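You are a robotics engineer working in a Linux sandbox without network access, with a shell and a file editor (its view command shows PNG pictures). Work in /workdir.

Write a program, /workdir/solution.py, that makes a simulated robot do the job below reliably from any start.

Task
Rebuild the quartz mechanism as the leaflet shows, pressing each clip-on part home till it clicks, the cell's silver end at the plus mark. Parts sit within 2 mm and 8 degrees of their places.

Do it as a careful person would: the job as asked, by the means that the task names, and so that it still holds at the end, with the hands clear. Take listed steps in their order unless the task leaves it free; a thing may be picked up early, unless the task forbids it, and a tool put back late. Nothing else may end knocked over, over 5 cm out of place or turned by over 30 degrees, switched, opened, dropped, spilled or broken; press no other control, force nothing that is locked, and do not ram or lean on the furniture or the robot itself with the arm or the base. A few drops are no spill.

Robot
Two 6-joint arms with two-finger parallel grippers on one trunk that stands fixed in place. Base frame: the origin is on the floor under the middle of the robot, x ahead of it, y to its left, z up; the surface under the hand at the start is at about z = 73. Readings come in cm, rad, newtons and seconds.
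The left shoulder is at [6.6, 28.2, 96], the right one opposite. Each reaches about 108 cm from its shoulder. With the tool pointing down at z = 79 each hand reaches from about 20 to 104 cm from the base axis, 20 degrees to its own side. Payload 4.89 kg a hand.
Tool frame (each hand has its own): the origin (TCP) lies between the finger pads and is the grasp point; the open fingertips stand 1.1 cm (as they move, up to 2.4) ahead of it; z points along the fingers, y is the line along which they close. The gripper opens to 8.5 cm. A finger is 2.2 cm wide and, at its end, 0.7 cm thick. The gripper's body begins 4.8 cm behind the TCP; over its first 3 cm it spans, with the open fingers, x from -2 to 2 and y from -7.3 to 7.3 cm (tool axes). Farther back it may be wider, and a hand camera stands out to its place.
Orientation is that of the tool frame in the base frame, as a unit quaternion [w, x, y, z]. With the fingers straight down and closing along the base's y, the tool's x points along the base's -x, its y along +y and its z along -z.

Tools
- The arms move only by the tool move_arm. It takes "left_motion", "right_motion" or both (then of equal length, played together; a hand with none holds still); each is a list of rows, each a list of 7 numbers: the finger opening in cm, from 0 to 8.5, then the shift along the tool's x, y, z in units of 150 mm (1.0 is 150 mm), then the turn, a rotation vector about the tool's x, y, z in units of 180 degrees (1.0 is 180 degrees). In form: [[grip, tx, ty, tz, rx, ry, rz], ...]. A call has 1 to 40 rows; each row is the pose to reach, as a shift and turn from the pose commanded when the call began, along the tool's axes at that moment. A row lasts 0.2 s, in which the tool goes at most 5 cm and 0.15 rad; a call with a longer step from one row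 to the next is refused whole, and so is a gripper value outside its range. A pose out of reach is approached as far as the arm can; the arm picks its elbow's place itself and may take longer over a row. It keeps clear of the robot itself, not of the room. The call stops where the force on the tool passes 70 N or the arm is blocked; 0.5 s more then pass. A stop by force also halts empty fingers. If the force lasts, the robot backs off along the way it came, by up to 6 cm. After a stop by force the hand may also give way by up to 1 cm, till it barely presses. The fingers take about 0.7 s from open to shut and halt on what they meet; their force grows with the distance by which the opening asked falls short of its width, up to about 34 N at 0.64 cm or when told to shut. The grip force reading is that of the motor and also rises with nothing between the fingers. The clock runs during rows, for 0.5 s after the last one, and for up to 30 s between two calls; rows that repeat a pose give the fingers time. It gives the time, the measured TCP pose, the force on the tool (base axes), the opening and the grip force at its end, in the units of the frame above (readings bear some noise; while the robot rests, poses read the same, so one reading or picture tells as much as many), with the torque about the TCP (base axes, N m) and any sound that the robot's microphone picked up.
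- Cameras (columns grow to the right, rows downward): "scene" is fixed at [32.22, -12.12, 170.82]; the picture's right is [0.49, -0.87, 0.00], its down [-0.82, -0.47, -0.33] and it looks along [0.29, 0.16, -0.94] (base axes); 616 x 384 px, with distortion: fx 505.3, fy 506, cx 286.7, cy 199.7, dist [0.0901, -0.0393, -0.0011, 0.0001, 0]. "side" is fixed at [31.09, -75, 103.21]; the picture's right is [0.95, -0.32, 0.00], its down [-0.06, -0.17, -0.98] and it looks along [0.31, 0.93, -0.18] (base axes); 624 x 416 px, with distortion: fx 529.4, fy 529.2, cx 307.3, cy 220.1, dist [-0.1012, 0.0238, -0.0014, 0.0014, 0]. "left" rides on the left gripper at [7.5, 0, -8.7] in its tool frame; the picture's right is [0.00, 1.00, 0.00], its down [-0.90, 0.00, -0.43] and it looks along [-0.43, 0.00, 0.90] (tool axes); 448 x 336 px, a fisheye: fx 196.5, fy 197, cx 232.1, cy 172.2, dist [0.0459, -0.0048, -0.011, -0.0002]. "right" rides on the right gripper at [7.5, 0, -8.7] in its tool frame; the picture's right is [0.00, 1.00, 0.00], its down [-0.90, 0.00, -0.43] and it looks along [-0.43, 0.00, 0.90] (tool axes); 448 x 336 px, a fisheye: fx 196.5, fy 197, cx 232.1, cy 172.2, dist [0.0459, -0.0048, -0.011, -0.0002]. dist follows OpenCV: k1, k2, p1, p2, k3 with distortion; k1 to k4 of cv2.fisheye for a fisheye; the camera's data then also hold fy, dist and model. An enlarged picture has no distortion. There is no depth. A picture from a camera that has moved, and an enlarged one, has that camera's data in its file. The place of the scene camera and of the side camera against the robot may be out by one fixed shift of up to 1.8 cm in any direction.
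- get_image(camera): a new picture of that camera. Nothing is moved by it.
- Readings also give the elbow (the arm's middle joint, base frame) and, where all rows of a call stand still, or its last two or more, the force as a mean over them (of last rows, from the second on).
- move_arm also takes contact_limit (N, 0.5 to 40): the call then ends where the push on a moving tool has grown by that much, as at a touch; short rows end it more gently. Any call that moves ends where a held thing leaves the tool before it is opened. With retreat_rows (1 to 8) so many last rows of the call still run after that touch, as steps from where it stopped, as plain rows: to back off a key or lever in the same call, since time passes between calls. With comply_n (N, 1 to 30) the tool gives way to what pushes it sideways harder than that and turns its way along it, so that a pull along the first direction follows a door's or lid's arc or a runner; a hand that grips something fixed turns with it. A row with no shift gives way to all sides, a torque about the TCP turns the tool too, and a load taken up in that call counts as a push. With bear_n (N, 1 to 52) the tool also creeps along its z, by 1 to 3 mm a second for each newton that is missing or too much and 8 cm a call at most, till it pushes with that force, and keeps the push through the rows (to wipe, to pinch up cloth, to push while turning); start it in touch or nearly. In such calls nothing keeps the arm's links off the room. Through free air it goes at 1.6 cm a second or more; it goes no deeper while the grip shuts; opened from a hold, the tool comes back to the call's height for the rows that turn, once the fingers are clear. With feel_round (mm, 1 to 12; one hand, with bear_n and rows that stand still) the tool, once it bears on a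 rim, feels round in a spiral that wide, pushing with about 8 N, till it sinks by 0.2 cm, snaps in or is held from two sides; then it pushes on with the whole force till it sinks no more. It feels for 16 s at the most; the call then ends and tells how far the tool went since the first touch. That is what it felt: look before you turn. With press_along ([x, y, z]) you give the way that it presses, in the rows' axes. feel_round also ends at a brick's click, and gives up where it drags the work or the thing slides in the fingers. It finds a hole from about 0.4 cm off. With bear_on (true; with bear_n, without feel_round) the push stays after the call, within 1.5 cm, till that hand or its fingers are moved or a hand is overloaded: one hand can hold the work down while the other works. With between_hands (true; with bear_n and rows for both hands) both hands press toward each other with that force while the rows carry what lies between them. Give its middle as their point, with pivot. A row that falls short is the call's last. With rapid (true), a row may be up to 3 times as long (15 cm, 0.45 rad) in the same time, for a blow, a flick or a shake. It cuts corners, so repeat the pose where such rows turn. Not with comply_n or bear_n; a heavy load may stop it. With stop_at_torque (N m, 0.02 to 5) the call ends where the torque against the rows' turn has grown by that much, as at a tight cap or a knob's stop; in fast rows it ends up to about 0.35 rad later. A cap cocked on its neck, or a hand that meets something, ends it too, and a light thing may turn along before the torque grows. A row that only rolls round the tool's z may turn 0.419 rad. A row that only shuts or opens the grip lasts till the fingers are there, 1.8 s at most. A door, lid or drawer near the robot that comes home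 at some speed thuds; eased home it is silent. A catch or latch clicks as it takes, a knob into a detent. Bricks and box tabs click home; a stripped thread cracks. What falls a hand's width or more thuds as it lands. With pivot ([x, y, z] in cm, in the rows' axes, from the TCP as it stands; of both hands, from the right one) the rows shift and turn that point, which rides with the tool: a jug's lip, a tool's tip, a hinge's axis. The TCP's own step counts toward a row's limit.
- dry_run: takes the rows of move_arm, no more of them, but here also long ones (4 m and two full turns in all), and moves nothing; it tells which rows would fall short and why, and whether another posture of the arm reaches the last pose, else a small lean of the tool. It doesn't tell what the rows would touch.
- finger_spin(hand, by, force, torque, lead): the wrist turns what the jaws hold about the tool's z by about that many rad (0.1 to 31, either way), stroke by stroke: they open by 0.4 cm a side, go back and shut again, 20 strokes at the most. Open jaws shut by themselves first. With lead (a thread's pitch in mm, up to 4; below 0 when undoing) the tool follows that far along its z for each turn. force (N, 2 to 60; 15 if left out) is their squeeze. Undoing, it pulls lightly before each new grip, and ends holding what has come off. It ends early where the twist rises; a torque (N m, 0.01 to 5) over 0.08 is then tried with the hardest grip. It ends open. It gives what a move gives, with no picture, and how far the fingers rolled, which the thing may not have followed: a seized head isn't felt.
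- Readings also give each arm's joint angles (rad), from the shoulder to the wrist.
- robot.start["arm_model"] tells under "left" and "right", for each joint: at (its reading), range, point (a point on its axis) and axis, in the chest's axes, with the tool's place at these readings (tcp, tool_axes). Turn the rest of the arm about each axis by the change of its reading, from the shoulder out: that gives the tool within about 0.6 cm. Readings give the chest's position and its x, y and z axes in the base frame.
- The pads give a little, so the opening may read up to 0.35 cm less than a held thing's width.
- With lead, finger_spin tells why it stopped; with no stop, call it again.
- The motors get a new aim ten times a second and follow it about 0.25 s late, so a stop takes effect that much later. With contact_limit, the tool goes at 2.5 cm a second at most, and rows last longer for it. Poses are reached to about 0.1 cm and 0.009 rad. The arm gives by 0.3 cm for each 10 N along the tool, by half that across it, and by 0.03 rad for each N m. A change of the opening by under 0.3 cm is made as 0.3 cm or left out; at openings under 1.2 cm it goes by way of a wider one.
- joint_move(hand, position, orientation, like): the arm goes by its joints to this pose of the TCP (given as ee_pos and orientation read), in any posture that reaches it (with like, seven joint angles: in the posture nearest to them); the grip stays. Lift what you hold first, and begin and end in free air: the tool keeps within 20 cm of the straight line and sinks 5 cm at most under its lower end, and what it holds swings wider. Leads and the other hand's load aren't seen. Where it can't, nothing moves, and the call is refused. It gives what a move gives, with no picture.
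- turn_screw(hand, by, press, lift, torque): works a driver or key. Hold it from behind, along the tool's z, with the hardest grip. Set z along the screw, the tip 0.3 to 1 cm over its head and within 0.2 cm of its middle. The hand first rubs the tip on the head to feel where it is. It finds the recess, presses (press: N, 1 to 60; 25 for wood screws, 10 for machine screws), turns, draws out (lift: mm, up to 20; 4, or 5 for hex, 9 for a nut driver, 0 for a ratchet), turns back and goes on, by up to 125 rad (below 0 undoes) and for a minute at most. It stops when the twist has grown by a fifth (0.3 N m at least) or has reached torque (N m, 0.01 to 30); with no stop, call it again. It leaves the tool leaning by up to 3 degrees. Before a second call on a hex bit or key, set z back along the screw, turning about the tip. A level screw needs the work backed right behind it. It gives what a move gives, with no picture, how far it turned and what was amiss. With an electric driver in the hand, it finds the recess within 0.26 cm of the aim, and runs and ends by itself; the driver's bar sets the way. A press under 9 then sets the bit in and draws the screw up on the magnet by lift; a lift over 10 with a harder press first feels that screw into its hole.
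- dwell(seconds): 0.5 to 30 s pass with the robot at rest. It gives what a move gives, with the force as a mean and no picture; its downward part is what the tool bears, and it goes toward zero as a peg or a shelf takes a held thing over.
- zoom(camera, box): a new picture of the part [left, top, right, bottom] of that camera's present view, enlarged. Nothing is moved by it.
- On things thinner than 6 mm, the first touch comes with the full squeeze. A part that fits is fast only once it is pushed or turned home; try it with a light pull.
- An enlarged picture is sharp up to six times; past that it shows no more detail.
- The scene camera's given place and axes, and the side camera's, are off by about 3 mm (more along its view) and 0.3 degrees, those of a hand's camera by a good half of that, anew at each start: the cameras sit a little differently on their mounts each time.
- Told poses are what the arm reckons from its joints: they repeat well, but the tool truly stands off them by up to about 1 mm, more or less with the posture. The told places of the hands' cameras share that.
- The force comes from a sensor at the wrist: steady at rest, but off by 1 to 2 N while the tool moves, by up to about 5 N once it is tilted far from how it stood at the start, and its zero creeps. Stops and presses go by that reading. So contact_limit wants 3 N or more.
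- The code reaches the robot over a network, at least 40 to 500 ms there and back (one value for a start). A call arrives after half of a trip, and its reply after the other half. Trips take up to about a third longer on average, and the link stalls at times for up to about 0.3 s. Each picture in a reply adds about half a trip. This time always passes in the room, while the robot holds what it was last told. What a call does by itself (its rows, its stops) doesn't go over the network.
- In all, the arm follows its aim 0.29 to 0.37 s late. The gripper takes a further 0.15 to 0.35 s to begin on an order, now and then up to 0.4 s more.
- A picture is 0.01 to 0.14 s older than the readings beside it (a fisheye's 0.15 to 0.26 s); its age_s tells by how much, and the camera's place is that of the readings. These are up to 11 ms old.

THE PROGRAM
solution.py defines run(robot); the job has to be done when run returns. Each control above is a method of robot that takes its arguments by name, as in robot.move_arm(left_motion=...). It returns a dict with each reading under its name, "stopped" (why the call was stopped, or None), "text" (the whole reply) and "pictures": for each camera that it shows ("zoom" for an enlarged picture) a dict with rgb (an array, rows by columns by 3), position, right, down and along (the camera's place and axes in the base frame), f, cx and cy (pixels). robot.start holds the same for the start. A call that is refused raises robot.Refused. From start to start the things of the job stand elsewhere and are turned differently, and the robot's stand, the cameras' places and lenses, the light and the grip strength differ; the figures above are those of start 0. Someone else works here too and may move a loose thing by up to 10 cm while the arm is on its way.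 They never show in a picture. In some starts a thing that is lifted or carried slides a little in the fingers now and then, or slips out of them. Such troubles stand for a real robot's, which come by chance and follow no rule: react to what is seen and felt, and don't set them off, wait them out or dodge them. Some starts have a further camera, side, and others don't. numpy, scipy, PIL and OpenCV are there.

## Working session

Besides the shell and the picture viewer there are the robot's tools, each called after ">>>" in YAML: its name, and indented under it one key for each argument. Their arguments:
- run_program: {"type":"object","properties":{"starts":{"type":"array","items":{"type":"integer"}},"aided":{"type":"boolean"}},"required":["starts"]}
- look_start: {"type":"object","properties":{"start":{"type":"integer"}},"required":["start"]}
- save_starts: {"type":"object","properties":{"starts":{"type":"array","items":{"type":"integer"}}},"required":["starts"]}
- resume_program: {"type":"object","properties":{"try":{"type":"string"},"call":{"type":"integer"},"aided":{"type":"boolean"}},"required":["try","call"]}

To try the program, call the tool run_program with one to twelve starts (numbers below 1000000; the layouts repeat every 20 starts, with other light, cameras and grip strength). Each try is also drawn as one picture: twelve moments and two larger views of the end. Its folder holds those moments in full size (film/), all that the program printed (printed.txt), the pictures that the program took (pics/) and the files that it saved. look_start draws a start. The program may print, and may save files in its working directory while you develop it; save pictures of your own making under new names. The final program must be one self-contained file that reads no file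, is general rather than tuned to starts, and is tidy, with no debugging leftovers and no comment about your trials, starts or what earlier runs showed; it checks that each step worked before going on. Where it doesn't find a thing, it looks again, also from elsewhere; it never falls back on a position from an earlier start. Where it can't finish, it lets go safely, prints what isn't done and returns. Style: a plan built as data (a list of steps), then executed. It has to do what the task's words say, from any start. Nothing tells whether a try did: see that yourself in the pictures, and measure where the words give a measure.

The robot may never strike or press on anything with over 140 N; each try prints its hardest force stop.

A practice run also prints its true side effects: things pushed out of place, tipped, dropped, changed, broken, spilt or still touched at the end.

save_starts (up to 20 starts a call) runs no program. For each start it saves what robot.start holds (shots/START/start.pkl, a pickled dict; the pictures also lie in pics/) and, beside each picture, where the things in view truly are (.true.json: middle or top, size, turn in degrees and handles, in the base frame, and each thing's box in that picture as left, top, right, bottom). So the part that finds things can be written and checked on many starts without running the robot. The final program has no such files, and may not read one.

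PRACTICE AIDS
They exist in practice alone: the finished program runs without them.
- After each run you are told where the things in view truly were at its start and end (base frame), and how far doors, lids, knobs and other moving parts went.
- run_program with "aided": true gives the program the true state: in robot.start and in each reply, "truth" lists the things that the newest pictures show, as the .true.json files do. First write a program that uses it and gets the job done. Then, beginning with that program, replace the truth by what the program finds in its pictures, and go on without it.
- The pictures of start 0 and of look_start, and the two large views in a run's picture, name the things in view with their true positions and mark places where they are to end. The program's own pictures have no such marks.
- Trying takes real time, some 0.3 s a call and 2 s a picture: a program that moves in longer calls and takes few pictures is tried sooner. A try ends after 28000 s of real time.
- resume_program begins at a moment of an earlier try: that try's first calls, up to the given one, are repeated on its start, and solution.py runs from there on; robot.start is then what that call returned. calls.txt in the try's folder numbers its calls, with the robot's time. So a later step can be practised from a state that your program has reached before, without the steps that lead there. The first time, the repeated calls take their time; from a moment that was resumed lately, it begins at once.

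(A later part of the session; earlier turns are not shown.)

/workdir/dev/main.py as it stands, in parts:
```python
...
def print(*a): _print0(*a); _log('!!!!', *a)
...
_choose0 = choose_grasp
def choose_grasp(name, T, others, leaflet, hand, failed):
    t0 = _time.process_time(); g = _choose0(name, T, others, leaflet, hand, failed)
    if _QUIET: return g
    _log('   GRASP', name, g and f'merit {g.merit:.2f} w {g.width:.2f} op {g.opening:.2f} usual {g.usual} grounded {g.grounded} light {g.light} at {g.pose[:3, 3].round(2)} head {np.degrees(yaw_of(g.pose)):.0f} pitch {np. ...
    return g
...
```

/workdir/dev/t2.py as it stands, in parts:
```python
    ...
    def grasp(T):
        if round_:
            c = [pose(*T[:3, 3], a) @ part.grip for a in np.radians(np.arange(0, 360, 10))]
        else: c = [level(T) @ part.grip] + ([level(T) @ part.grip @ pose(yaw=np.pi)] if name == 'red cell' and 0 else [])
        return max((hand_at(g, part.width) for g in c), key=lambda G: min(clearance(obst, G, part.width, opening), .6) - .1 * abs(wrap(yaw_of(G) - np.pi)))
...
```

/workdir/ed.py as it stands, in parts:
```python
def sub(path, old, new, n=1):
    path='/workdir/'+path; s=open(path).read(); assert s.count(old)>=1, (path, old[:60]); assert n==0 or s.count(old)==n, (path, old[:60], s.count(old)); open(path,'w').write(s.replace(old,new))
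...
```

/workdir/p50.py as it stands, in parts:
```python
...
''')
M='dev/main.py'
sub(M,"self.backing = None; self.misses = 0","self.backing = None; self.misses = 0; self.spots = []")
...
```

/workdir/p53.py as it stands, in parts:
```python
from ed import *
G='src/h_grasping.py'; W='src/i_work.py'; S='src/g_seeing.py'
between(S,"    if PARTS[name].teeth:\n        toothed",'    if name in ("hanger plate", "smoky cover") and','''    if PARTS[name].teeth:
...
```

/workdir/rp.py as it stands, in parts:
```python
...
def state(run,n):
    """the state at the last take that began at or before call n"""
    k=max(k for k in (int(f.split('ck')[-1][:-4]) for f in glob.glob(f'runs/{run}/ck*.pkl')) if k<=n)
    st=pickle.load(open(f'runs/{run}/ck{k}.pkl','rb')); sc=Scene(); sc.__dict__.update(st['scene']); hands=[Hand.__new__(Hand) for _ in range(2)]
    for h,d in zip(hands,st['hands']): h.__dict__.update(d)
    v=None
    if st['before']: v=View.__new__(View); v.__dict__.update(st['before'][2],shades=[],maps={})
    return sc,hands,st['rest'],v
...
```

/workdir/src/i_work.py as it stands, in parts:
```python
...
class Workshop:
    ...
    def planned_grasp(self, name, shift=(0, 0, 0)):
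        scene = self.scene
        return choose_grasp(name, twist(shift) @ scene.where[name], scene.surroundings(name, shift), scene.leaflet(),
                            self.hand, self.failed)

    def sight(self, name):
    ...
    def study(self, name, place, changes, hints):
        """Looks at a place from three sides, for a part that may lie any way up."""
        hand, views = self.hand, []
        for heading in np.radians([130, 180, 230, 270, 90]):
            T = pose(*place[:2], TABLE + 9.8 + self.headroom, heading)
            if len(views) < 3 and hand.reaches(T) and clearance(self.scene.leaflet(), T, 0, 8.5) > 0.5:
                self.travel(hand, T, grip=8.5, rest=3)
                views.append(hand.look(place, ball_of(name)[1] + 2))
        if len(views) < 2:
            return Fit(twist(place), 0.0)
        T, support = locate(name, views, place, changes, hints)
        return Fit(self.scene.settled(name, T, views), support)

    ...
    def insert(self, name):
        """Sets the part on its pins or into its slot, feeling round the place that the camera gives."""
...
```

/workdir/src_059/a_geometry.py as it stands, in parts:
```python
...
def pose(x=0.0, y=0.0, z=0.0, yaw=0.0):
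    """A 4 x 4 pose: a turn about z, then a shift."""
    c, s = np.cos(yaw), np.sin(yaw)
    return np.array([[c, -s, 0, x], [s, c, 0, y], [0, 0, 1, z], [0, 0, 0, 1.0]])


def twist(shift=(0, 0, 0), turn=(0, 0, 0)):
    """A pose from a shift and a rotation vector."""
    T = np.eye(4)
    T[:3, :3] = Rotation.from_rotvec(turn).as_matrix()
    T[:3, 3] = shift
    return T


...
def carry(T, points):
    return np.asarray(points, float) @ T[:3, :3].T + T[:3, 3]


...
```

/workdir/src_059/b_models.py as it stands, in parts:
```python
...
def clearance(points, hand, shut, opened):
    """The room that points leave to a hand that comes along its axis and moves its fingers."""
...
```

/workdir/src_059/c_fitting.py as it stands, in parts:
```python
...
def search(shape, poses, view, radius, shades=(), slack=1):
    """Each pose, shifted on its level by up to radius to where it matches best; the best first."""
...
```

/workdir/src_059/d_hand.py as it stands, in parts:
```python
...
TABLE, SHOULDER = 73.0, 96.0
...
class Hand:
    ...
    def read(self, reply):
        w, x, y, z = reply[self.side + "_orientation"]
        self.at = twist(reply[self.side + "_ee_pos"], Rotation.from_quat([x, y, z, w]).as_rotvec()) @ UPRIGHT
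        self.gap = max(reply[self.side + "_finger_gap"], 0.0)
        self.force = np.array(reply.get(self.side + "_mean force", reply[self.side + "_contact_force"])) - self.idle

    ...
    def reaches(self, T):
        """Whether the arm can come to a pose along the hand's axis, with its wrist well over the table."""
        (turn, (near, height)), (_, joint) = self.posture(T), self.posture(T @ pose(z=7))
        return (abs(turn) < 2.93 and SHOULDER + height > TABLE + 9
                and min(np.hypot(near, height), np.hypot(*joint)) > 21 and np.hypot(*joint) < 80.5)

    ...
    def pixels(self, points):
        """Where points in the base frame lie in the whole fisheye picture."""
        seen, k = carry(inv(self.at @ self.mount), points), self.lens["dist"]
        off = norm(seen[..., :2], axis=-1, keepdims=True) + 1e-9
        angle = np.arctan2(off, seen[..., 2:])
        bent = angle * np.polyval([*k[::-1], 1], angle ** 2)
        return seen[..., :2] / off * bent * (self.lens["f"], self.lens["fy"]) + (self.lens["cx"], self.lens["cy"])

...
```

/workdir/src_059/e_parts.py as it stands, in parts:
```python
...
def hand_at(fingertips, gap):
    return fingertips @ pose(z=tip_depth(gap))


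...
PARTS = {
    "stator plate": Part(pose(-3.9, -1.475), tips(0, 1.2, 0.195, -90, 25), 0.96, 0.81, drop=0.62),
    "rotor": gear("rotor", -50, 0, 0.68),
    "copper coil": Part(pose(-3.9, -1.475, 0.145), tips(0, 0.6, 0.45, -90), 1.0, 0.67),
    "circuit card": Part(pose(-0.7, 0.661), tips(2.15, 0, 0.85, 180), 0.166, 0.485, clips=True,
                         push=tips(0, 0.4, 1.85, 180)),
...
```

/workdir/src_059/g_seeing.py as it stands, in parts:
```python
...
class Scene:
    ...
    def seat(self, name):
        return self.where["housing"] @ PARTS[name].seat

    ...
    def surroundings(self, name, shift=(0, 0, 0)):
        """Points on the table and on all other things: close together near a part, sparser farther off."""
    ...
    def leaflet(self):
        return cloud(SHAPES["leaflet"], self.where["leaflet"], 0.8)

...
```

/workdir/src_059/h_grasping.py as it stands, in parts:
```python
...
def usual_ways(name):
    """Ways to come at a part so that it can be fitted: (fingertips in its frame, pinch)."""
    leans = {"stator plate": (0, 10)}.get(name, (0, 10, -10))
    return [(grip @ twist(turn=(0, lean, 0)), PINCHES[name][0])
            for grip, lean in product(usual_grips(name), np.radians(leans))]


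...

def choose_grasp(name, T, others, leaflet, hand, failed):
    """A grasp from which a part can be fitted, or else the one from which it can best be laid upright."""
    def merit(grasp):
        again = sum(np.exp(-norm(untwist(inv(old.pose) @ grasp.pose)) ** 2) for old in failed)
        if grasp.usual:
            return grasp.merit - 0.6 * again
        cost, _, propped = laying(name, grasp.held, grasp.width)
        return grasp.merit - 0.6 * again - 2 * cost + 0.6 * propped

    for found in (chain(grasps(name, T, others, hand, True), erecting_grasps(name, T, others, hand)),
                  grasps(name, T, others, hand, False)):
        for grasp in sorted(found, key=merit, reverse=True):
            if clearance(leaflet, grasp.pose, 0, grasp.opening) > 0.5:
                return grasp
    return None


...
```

```bash
cd /workdir; grep -n "" runs/060_start4/log.txt | sed -n '/== insert hanger/,/LAY at/p' | grep -v "fit[0-9]" | cut -c1-150 | head -64
```

```text
238:== insert hanger plate c120 t246 
239: c121 t248 r n7 g0.00  -> [60.59, 7.82, 76.35] gap 2.99 F [0.1, 0.5, 0.6] 
240: c122 t249 r n2 g0.00  -> [60.6, 7.81, 76.26] gap 2.99 F [0.0, 0.3, 0.8] 
241:== back_up hanger plate c122 t249 
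242: c123 t252 l n6 g0.00  -> [50.87, 20.61, 94.59] gap 0.0 F [-2.4, -0.6, 0.2] 
243: c124 t254 l n8 g0.00  -> [50.87, 12.06, 80.26] gap 0.0 F [-2.8, 0.1, 0.9] 
244: c125 t256 l n4 g0.00 con4.0 -> [51.02, 12.19, 79.23] gap 0.0 F [-2.2, -0.2, 1.5] stopped in row 4 (left hand): the force on the tool changed by a
245: c126 t257 l n3 g0.00  -> [50.97, 12.12, 79.17] gap 0.0 F [-3.51, -0.66, 6.71] 
246:== press_held hanger plate c126 t257 
247: c127 t259 r n3 g0.00  -> [60.59, 7.83, 76.17] gap 2.99 F [-0.46, -0.34, 4.46] 
248: c128 t260 r n3 g0.00  -> [60.59, 7.84, 76.16] gap 2.99 F [-1.83, -1.28, 9.25] 
249: c129 t261 r n3 g0.00  -> [60.6, 7.84, 76.12] gap 2.99 F [-0.33, -0.31, 13.73] 
250: c130 t263 r n3 g0.00  -> [60.61, 7.84, 76.12] gap 2.99 F [-2.01, -1.27, 19.34] 
251: c131 t264 r n3 g0.00  -> [60.62, 7.85, 76.11] gap 2.99 F [-3.34, -2.32, 23.96] 
252: c132 t265 r n3 g0.00  -> [60.64, 7.85, 75.83] gap 2.96 F [-0.65, -0.58, 22.69] 
253: c133 t267 r n3 g0.00  -> [60.63, 7.84, 75.64] gap 2.96 F [-1.44, -1.03, 24.46] 
254: c134 t268 r n2 g0.00  -> [60.64, 7.85, 75.66] gap 2.96 F [0.6, 0.2, 1.2] 
255:== release hanger plate c134 t268 
256: c135 t270 r n2 g3.36  -> [60.63, 7.84, 75.67] gap 3.37 F [0.14, 0.14, 0.68] 
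257: c136 t271 r n4 g3.36  -> [60.64, 7.85, 78.66] gap 3.37 F [0.1, -0.1, 0.3] 
258:== press_home hanger plate c136 t271 
259: c137 t273 r n3 g0.00  -> [60.42, 7.8, 80.05] gap 0.0 F [0.3, 0.2, 0.5] 
260: c138 t274 r n3 g0.00  -> [60.41, 7.82, 78.12] gap 0.0 F [0.37, 0.44, 0.1] 
261: c139 t275 r n3 g0.00  -> [60.45, 7.75, 78.04] gap 0.0 F [0.01, 0.35, 0.45] 
262: c140 t277 r n3 g0.00 con4.0 -> [60.52, 7.8, 77.01] gap 0.0 F [0.0, 0.1, 0.4] stopped in row 3 (right hand): the force on the tool changed by as m
263: c141 t278 r n3 g0.00  -> [60.53, 7.8, 77.0] gap 0.0 F [-1.1, -0.92, 5.79] 
264: c142 t280 r n3 g0.00  -> [60.53, 7.8, 76.99] gap 0.0 F [-2.22, -1.89, 10.44] 
265: c143 t281 r n3 g0.00  -> [60.52, 7.8, 76.98] gap 0.0 F [-1.05, -1.12, 13.98] 
266: c144 t282 r n3 g0.00  -> [60.53, 7.8, 76.96] gap 0.0 F [-2.48, -2.18, 19.98] 
267: c145 t284 r n3 g0.00  -> [60.53, 7.78, 76.93] gap 0.0 F [-3.54, -3.08, 24.34] 
268: c146 t285 r n3 g0.00  -> [60.52, 7.78, 76.92] gap 0.0 F [-2.12, -2.11, 28.11] 
269: c147 t287 r n3 g0.00  -> [60.53, 7.78, 76.9] gap 0.0 F [-3.54, -3.18, 34.1] 
270: c148 t288 r n3 g0.00  -> [60.52, 7.77, 76.9] gap 0.0 F [-1.95, -2.15, 37.92] 
271: c149 t289 r n3 g0.00  -> [60.52, 7.77, 76.88] gap 0.0 F [-3.22, -3.23, 43.71] 
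272: c150 t291 r n3 g0.00  -> [60.52, 7.77, 76.88] gap 0.0 F [-1.74, -2.24, 47.8] 
273: c151 t292 r n2 g0.00  -> [60.51, 7.77, 76.98] gap 0.0 F [-0.5, -0.6, 3.8] 
274: c152 t293 r n4 g0.00  -> [60.47, 7.78, 79.82] gap 0.0 F [0.3, 0.2, 0.0] 
275:!!!! press_home (hanger plate): the hanger plate did not click
276:== recover hanger plate c152 t293 
277: c153 t295 l n5 g0.00  -> [50.78, 20.83, 92.91] gap 0.0 F [-3.2, -1.0, -0.1] 
278: c154 t297 l n6 g0.00  -> [41.95, 42.05, 103.08] gap 0.0 F [-0.7, -1.3, 0.2] 
279: c155 t299 r n2 g0.65  -> [60.46, 7.78, 79.84] gap 0.61 F [0.05, 0.07, -0.11] 
280: c156 t300 r n5 g0.65  -> [60.49, 7.77, 83.37] gap 0.61 F [0.3, 0.0, 0.1] 
281:== take hanger plate c156 t300 rss 325 real 314
282: c157 t305 r n12 g8.50  -> [55.16, -6.83, 109.0] gap 8.53 F [-0.13, -0.11, 0.18] 
283:   PLACES pic 158 [[60.2, 7.3], [57.0, -20.6], [61.9, 11.1], [58.0, 3.7]] near [59.4  7.8 75.1]
284: c159 t308 r n11 g8.50  -> [60.16, 7.29, 82.78] gap 8.53 F [0.34, -0.1, 0.4] 
285: c161 t311 r n12 g8.50  -> [60.18, 7.26, 82.79] gap 8.53 F [0.1, 0.18, 0.4] 
286: c163 t315 r n12 g8.50  -> [60.17, 7.25, 82.8] gap 8.53 F [0.18, 0.15, 0.07] 
287:   LOCATE hanger plate pics [160, 162, 164] around [60.2  7.3 74.2] sup 0.84 share 0.9 at [60.4   7.79 74.29] tilt 16 TRUE ([60.4, 7.8, 74.4], 163
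288:   GRASP hanger plate merit 3.13 w 3.00 op 3.90 usual False grounded False light False at [59.58  7.79 76.55] head -180 pitch 32 roll 0 lay 1.85 0
289: c165 t336 r n12 g3.90  -> [57.12, 7.78, 80.6] gap 3.88 F [0.2, 0.3, -0.9] 
290: c166 t337 r n1 g3.90  -> [57.14, 7.78, 80.58] gap 3.88 F [0.16, 0.26, -1.05] 
291: c167 t339 r n8 g3.90 con4.0 -> [58.94, 7.72, 77.69] gap 3.88 F [0.2, 0.4, -0.8] 
292: c168 t341 r n3 g3.90  -> [58.92, 7.72, 77.68] gap 3.88 F [0.21, 0.44, -0.93] 
293: c169 t342 r n3 g3.90 con4.0 -> [59.63, 7.84, 76.54] gap 3.88 F [0.1, 0.2, -0.9] 
294: c170 t344 r n2 g0.00  -> [59.62, 7.83, 76.53] gap 2.99 F [-0.08, -0.13, -0.84] 
295: c171 t345 r n3 g0.00  -> [59.61, 7.82, 79.05] gap 2.99 F [0.2, 0.3, -1.2] 
296:   LAY hanger plate cost 1.87  pitch -60 roll 0 tilt 72 drop 0.08
297:   WORK 1.21 False [ 70.2 -19.3  75.5]
298:   WORK 1.16 False [ 70.4 -19.2  75.5]
299:   WORK 1.21 False [ 70.2 -18.6  75.5]
300: c172 t353 r n28 g0.00  -> [70.11, -21.17, 77.45] gap 2.99 F [0.0, -0.2, -1.3] 
301: c173 t354 r n3 g0.00  -> [70.11, -21.13, 76.17] gap 2.99 F [0.22, 1.79, 1.01] 
```

```bash
cd /workdir; python3 - <<'E'
import re
L=open('/workdir/runs/060_start4/log.txt').read().splitlines()
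for i,l in enumerate(L[300:],301):
    m=re.search(r'F \[([^]]*)\]',l)
    if m:
        F=[abs(float(x)) for x in m.group(1).split(',')]
        if max(F)>5 or 'heard' in l: print(i,l[:150])
    elif '!!!!' in l or 'LIKELIEST hanger' in l or 'GRASP' in l or 'LAY' in l: print(i,l[:150])
E
python3 - <<'E'
import sys; sys.path.insert(0,'/workdir')
import os; os.chdir('/workdir')
from rp import *
sc,hands,rest,v=state('060_start5',130)
for name in ('hanger plate','red cell','gold contact','silver contact','circuit card','setting wheel'):
  print(name,[[int(h.reaches(sc.seat(name)@hand_at(g,PARTS[name].width))) for g,b in usual_ways(name)] for h in hands])
E
```

```text
306    LAY at [ 70.17 -18.88  75.39] head 91
313    GRASP hanger plate merit 1.21 w 3.00 op 3.50 usual False grounded True light True at [ 70.09 -20.72  75.61] head 89 pitch 36 roll 0 lay 0.15 0s
320  c192 t409 r n3 g3.50  -> [70.12, -20.72, 75.46] gap 3.54 F [-2.53, -1.15, 7.4] 
321  c193 t410 r n2 g3.00  -> [70.16, -20.64, 75.5] gap 2.99 F [-0.98, -0.29, 7.53] 
325    GRASP left_behind False [([79.0, -19.1, 73.1], 0)]
326    LAY hanger plate cost 0.32 PROP pitch 36 roll 0 tilt 0 drop 0.19
338    LAY at [ 70.18 -18.99  73.28] head 90
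361 !!!! take (hanger plate): the hanger plate is not to be found
385    LIKELIEST hanger plate 0.82 [ 79.  -20.2  73. ]
391    GRASP hanger plate None 0s
396 !!!! take (hanger plate): the fingers met something over the hanger plate
406    GRASP hanger plate merit 1.20 w 3.00 op 3.50 usual False grounded True light True at [ 79.3  -21.08  75.46] head 100 pitch -48 roll 0 lay 0.14 0s
413  c280 t682 r n3 g3.50  -> [79.36, -21.1, 75.32] gap 3.57 F [-0.67, -1.3, 5.87] 
414  c281 t684 r n2 g3.00  -> [79.36, -21.12, 75.35] gap 2.99 F [-0.69, -1.66, 6.45] 
418    GRASP left_behind False [([78.9, -19.0, 75.3], 0)]
419    LAY hanger plate cost 0.31 PROP pitch -48 roll 0 tilt 0 drop 0.18
430    LAY at [ 69.44 -15.19  73.24] head 90
437    GRASP hanger plate merit 1.35 w 3.00 op 3.50 usual False grounded True light True at [ 69.43 -14.22  75.43] head -90 pitch -48 roll -0 lay 0.20 0s
444  c303 t744 r n3 g3.50  -> [69.39, -14.21, 75.32] gap 3.54 F [-3.05, -1.2, 7.5] 
445  c304 t746 r n2 g3.00  -> [69.39, -14.1, 75.34] gap 2.99 F [-2.61, -0.18, 8.57] stopped in row 2 (right hand): the held thing left the tool
446 !!!! take (hanger plate): the fingers missed the hanger plate
456    GRASP hanger plate merit 1.20 w 3.00 op 3.50 usual False grounded True light True at [ 69.35 -16.68  75.62] head 91 pitch -36 roll 0 lay 0.14 0s
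463  c320 t797 r n3 g3.50  -> [69.37, -16.74, 75.47] gap 3.54 F [-1.05, 0.2, 6.42] 
464  c321 t799 r n2 g3.00  -> [69.37, -16.79, 75.53] gap 2.99 F [-0.97, -0.42, 6.97] 
468    GRASP left_behind False [([69.3, -15.0, 75.3], 0)]
469    LAY hanger plate cost 0.27 PROP pitch -36 roll 0 tilt 0 drop 0.16
481    LAY at [ 69.5  -15.18  73.22] head 135
488    GRASP hanger plate merit 1.21 w 3.00 op 3.50 usual False grounded True light True at [ 68.99 -14.76  75.6 ] head 135 pitch 36 roll 0 lay 0.16 0s
495  c343 t857 r n3 g3.50  -> [68.96, -14.72, 75.47] gap 3.6 F [-1.31, -0.39, 5.67] 
496  c344 t858 r n3 g3.50  -> [68.96, -14.72, 75.47] gap 3.6 F [-2.05, -1.21, 8.23] 
497  c345 t861 r n2 g3.00  -> [68.95, -14.69, 75.52] gap 2.99 F [-2.35, 0.12, 8.03] stopped in row 2 (right hand): the held thing left the tool
498 !!!! take (hanger plate): the fingers missed the hanger plate
502 !!!! GAVE UP hanger plate
hanger plate [[1, 1, 0], [1, 1, 1]]
red cell [[1, 1, 0, 1, 0, 1], [1, 1, 1, 1, 1, 1]]
gold contact [[1, 1, 0], [1, 1, 1]]
silver contact [[1, 1, 0], [1, 1, 1]]
circuit card [[1, 1, 1], [1, 1, 1]]
setting wheel [[1, 1, 1, 1, 1, 1], [1, 1, 1, 1, 1, 1]]
```

```bash
cd /workdir; cat > e1.py <<'E'
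from ed import *
sub('src/i_work.py','''        for heading in np.radians([130, 180, 230, 270, 90]):
            T = pose(*place[:2], TABLE + 9.8 + self.headroom, heading)
''','''        for back, heading in product((0, 5), np.radians([130, 180, 230, 270, 90])):
            T = pose(*(place - back * self.scene.where["leaflet"][:3, 1])[:2], TABLE + 9.8 + self.headroom, heading)
''')
sub('src/i_work.py','''        return choose_grasp(name, twist(shift) @ scene.where[name], scene.surroundings(name, shift), scene.leaflet(),
                            self.hand, self.failed)
''','''        return choose_grasp(name, twist(shift) @ scene.where[name], scene.surroundings(name, shift), scene.leaflet(),
                            scene.seat(name), self.hand, self.failed)
''')
sub('src/h_grasping.py','def choose_grasp(name, T, others, leaflet, hand, failed):','def choose_grasp(name, T, others, leaflet, seat, hand, failed):')
sub('src/h_grasping.py','''            return grasp.merit - 0.6 * again
''','''            return grasp.merit - 0.6 * again + 2 * hand.reaches(seat @ inv(grasp.held))
''')
sub('dev/main.py','def choose_grasp(name, T, others, leaflet, hand, failed):','def choose_grasp(name, T, others, leaflet, seat, hand, failed):')
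sub('dev/main.py','_choose0(name, T, others, leaflet, hand, failed)','_choose0(name, T, others, leaflet, seat, hand, failed)')
E
python3 e1.py; python3 - <<'E'
import sys; sys.path.insert(0,'/workdir')
import os; os.chdir('/workdir')
from rp import *
sc,hands,rest,v=state('060_start1',80)
place=np.array([72.1,-24.6,73.1]); print(carry(inv(sc.where['leaflet']),place))
for back, heading in product((0, 5, 9), np.radians([130, 180, 230, 270, 90])):
    T = pose(*(place - back * sc.where["leaflet"][:3, 1])[:2], TABLE + 9.8, heading)
    print(back,round(np.degrees(heading)),hands[0].reaches(T),round(clearance(sc.leaflet(),T,0,8.5),1),hands[0].pixels.__func__(type('H',(),dict(at=T,mount=hands[0].mount,lens=hands[0].lens)),place).round())
E
```

```text
[24.861  7.772  0.1  ]
0 130 True -1.9 [232. 162.]
0 180 True -1.0 [232. 162.]
0 230 True -0.9 [232. 162.]
0 270 True -0.5 [232. 162.]
0 90 True -0.5 [232. 162.]
5 130 True -0.9 [260. 195.]
5 180 True 1.0 [223. 203.]
5 230 True 1.9 [192. 183.]
5 270 True 0.4 [184. 153.]
5 90 True 0.4 [279. 172.]
9 130 True 1.5 [279. 217.]
9 180 True 4.4 [218. 229.]
9 230 True 4.8 [164. 197.]
9 270 True 1.4 [147. 146.]
9 90 True 1.4 [312. 178.]
```

```bash
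cd /workdir; sed -i 's/product((0, 5), np.radians(\[130/product((0, 5, 9), np.radians([130/' src/i_work.py; python3 build.py; python3 unused.py; awk 'length>120' solution.py | wc -l; cat src/head.py; grep -n -i -E "trial|start [0-9]|run [0-9]|debug|todo|earlier|open\(|pickle" solution.py; sed -n '/def adopt/,/def push_clear/p' src/i_work.py; rm -rf src_061; cp -r src src_061
```

```text
2281 lines
unused run
edges ['eye']
hides ['eye']
keep_to ['image']
survey ['views']
back_up ['name']
0
"""Rebuilds the quartz mechanism, part by part, in the order of its leaflet.

The hand cameras find the parts by colour, then measure them by fitting edge models: where each
lies, how it sits in the fingers and where its seat is. The last millimetres go by feel.
"""

import re
from collections import Counter, namedtuple
from itertools import chain, product

import cv2
import numpy as np
from numpy.linalg import inv, norm
from scipy.spatial import ConvexHull, KDTree
from scipy.spatial.transform import Rotation
    def adopt(self, name, T):
        """Takes note of a part that lies out of its place, and plans a grasp for it.

        The hanger looks the same from both sides; if it will not click, it is taken to lie face down.
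        """
        if name == "hanger plate" and self.pressed and len(self.failed) > 1:
            T = T @ about((0, 0, 0.07), (0, np.pi, 0))
        self.scene.where[name], self.astray = T, carry(T, ball_of(name)[0])
        self.scene.board_of.pop(name, None)
        self.headroom = 6 * (name == "smoky cover" and T[2, 2] < 0.5)
        return self.planned_grasp(name)

    def study(self, name, place, changes, hints):
        """Looks at a place from three sides, for a part that may lie any way up."""
        hand, views = self.hand, []
        for back, heading in product((0, 5, 9), np.radians([130, 180, 230, 270, 90])):
            T = pose(*(place - back * self.scene.where["leaflet"][:3, 1])[:2], TABLE + 9.8 + self.headroom, heading)
            if len(views) < 3 and hand.reaches(T) and clearance(self.scene.leaflet(), T, 0, 8.5) > 0.5:
                self.travel(hand, T, grip=8.5, rest=3)
                views.append(hand.look(place, ball_of(name)[1] + 2))
        if len(views) < 2:
            return Fit(twist(place), 0.0)
        T, support = locate(name, views, place, changes, hints)
        return Fit(self.scene.settled(name, T, views), support)

    def take(self, name):
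        """A part that can't be gripped for fitting as it lies is first pushed clear or laid upright on bare wood."""
        if self.outdated:
            self.survey()
        for _ in range(7):
            if self.held is None:
                grasp = self.sight(name) if self.astray is None else self.track_down(name)
                if self.scene.lies_in_seat(name) and not self.pressed:
                    self.scene.where[name], self.hand.clicked = self.scene.seat(name), False
                    return
                stubborn = self.misses > 1 and name not in self.scene.board_of
                if (stubborn or not grasp) and self.push_clear(name):
                    continue
                if not grasp:
                    raise Trouble(f"there is no room to take the {name}")
                self.pick(name, grasp)
            if self.grasp.usual:
                return
            self.lay_down(name)
            on_end = name == "smoky cover" and abs(self.laid[2, 0]) > 0.95
            grasp = on_end and self.adopt(name, self.laid)
            if grasp:
                self.pick(name, grasp)
        raise Trouble(f"the {name} does not come to lie so that it can be fitted")

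    def push_clear(self, name):
```

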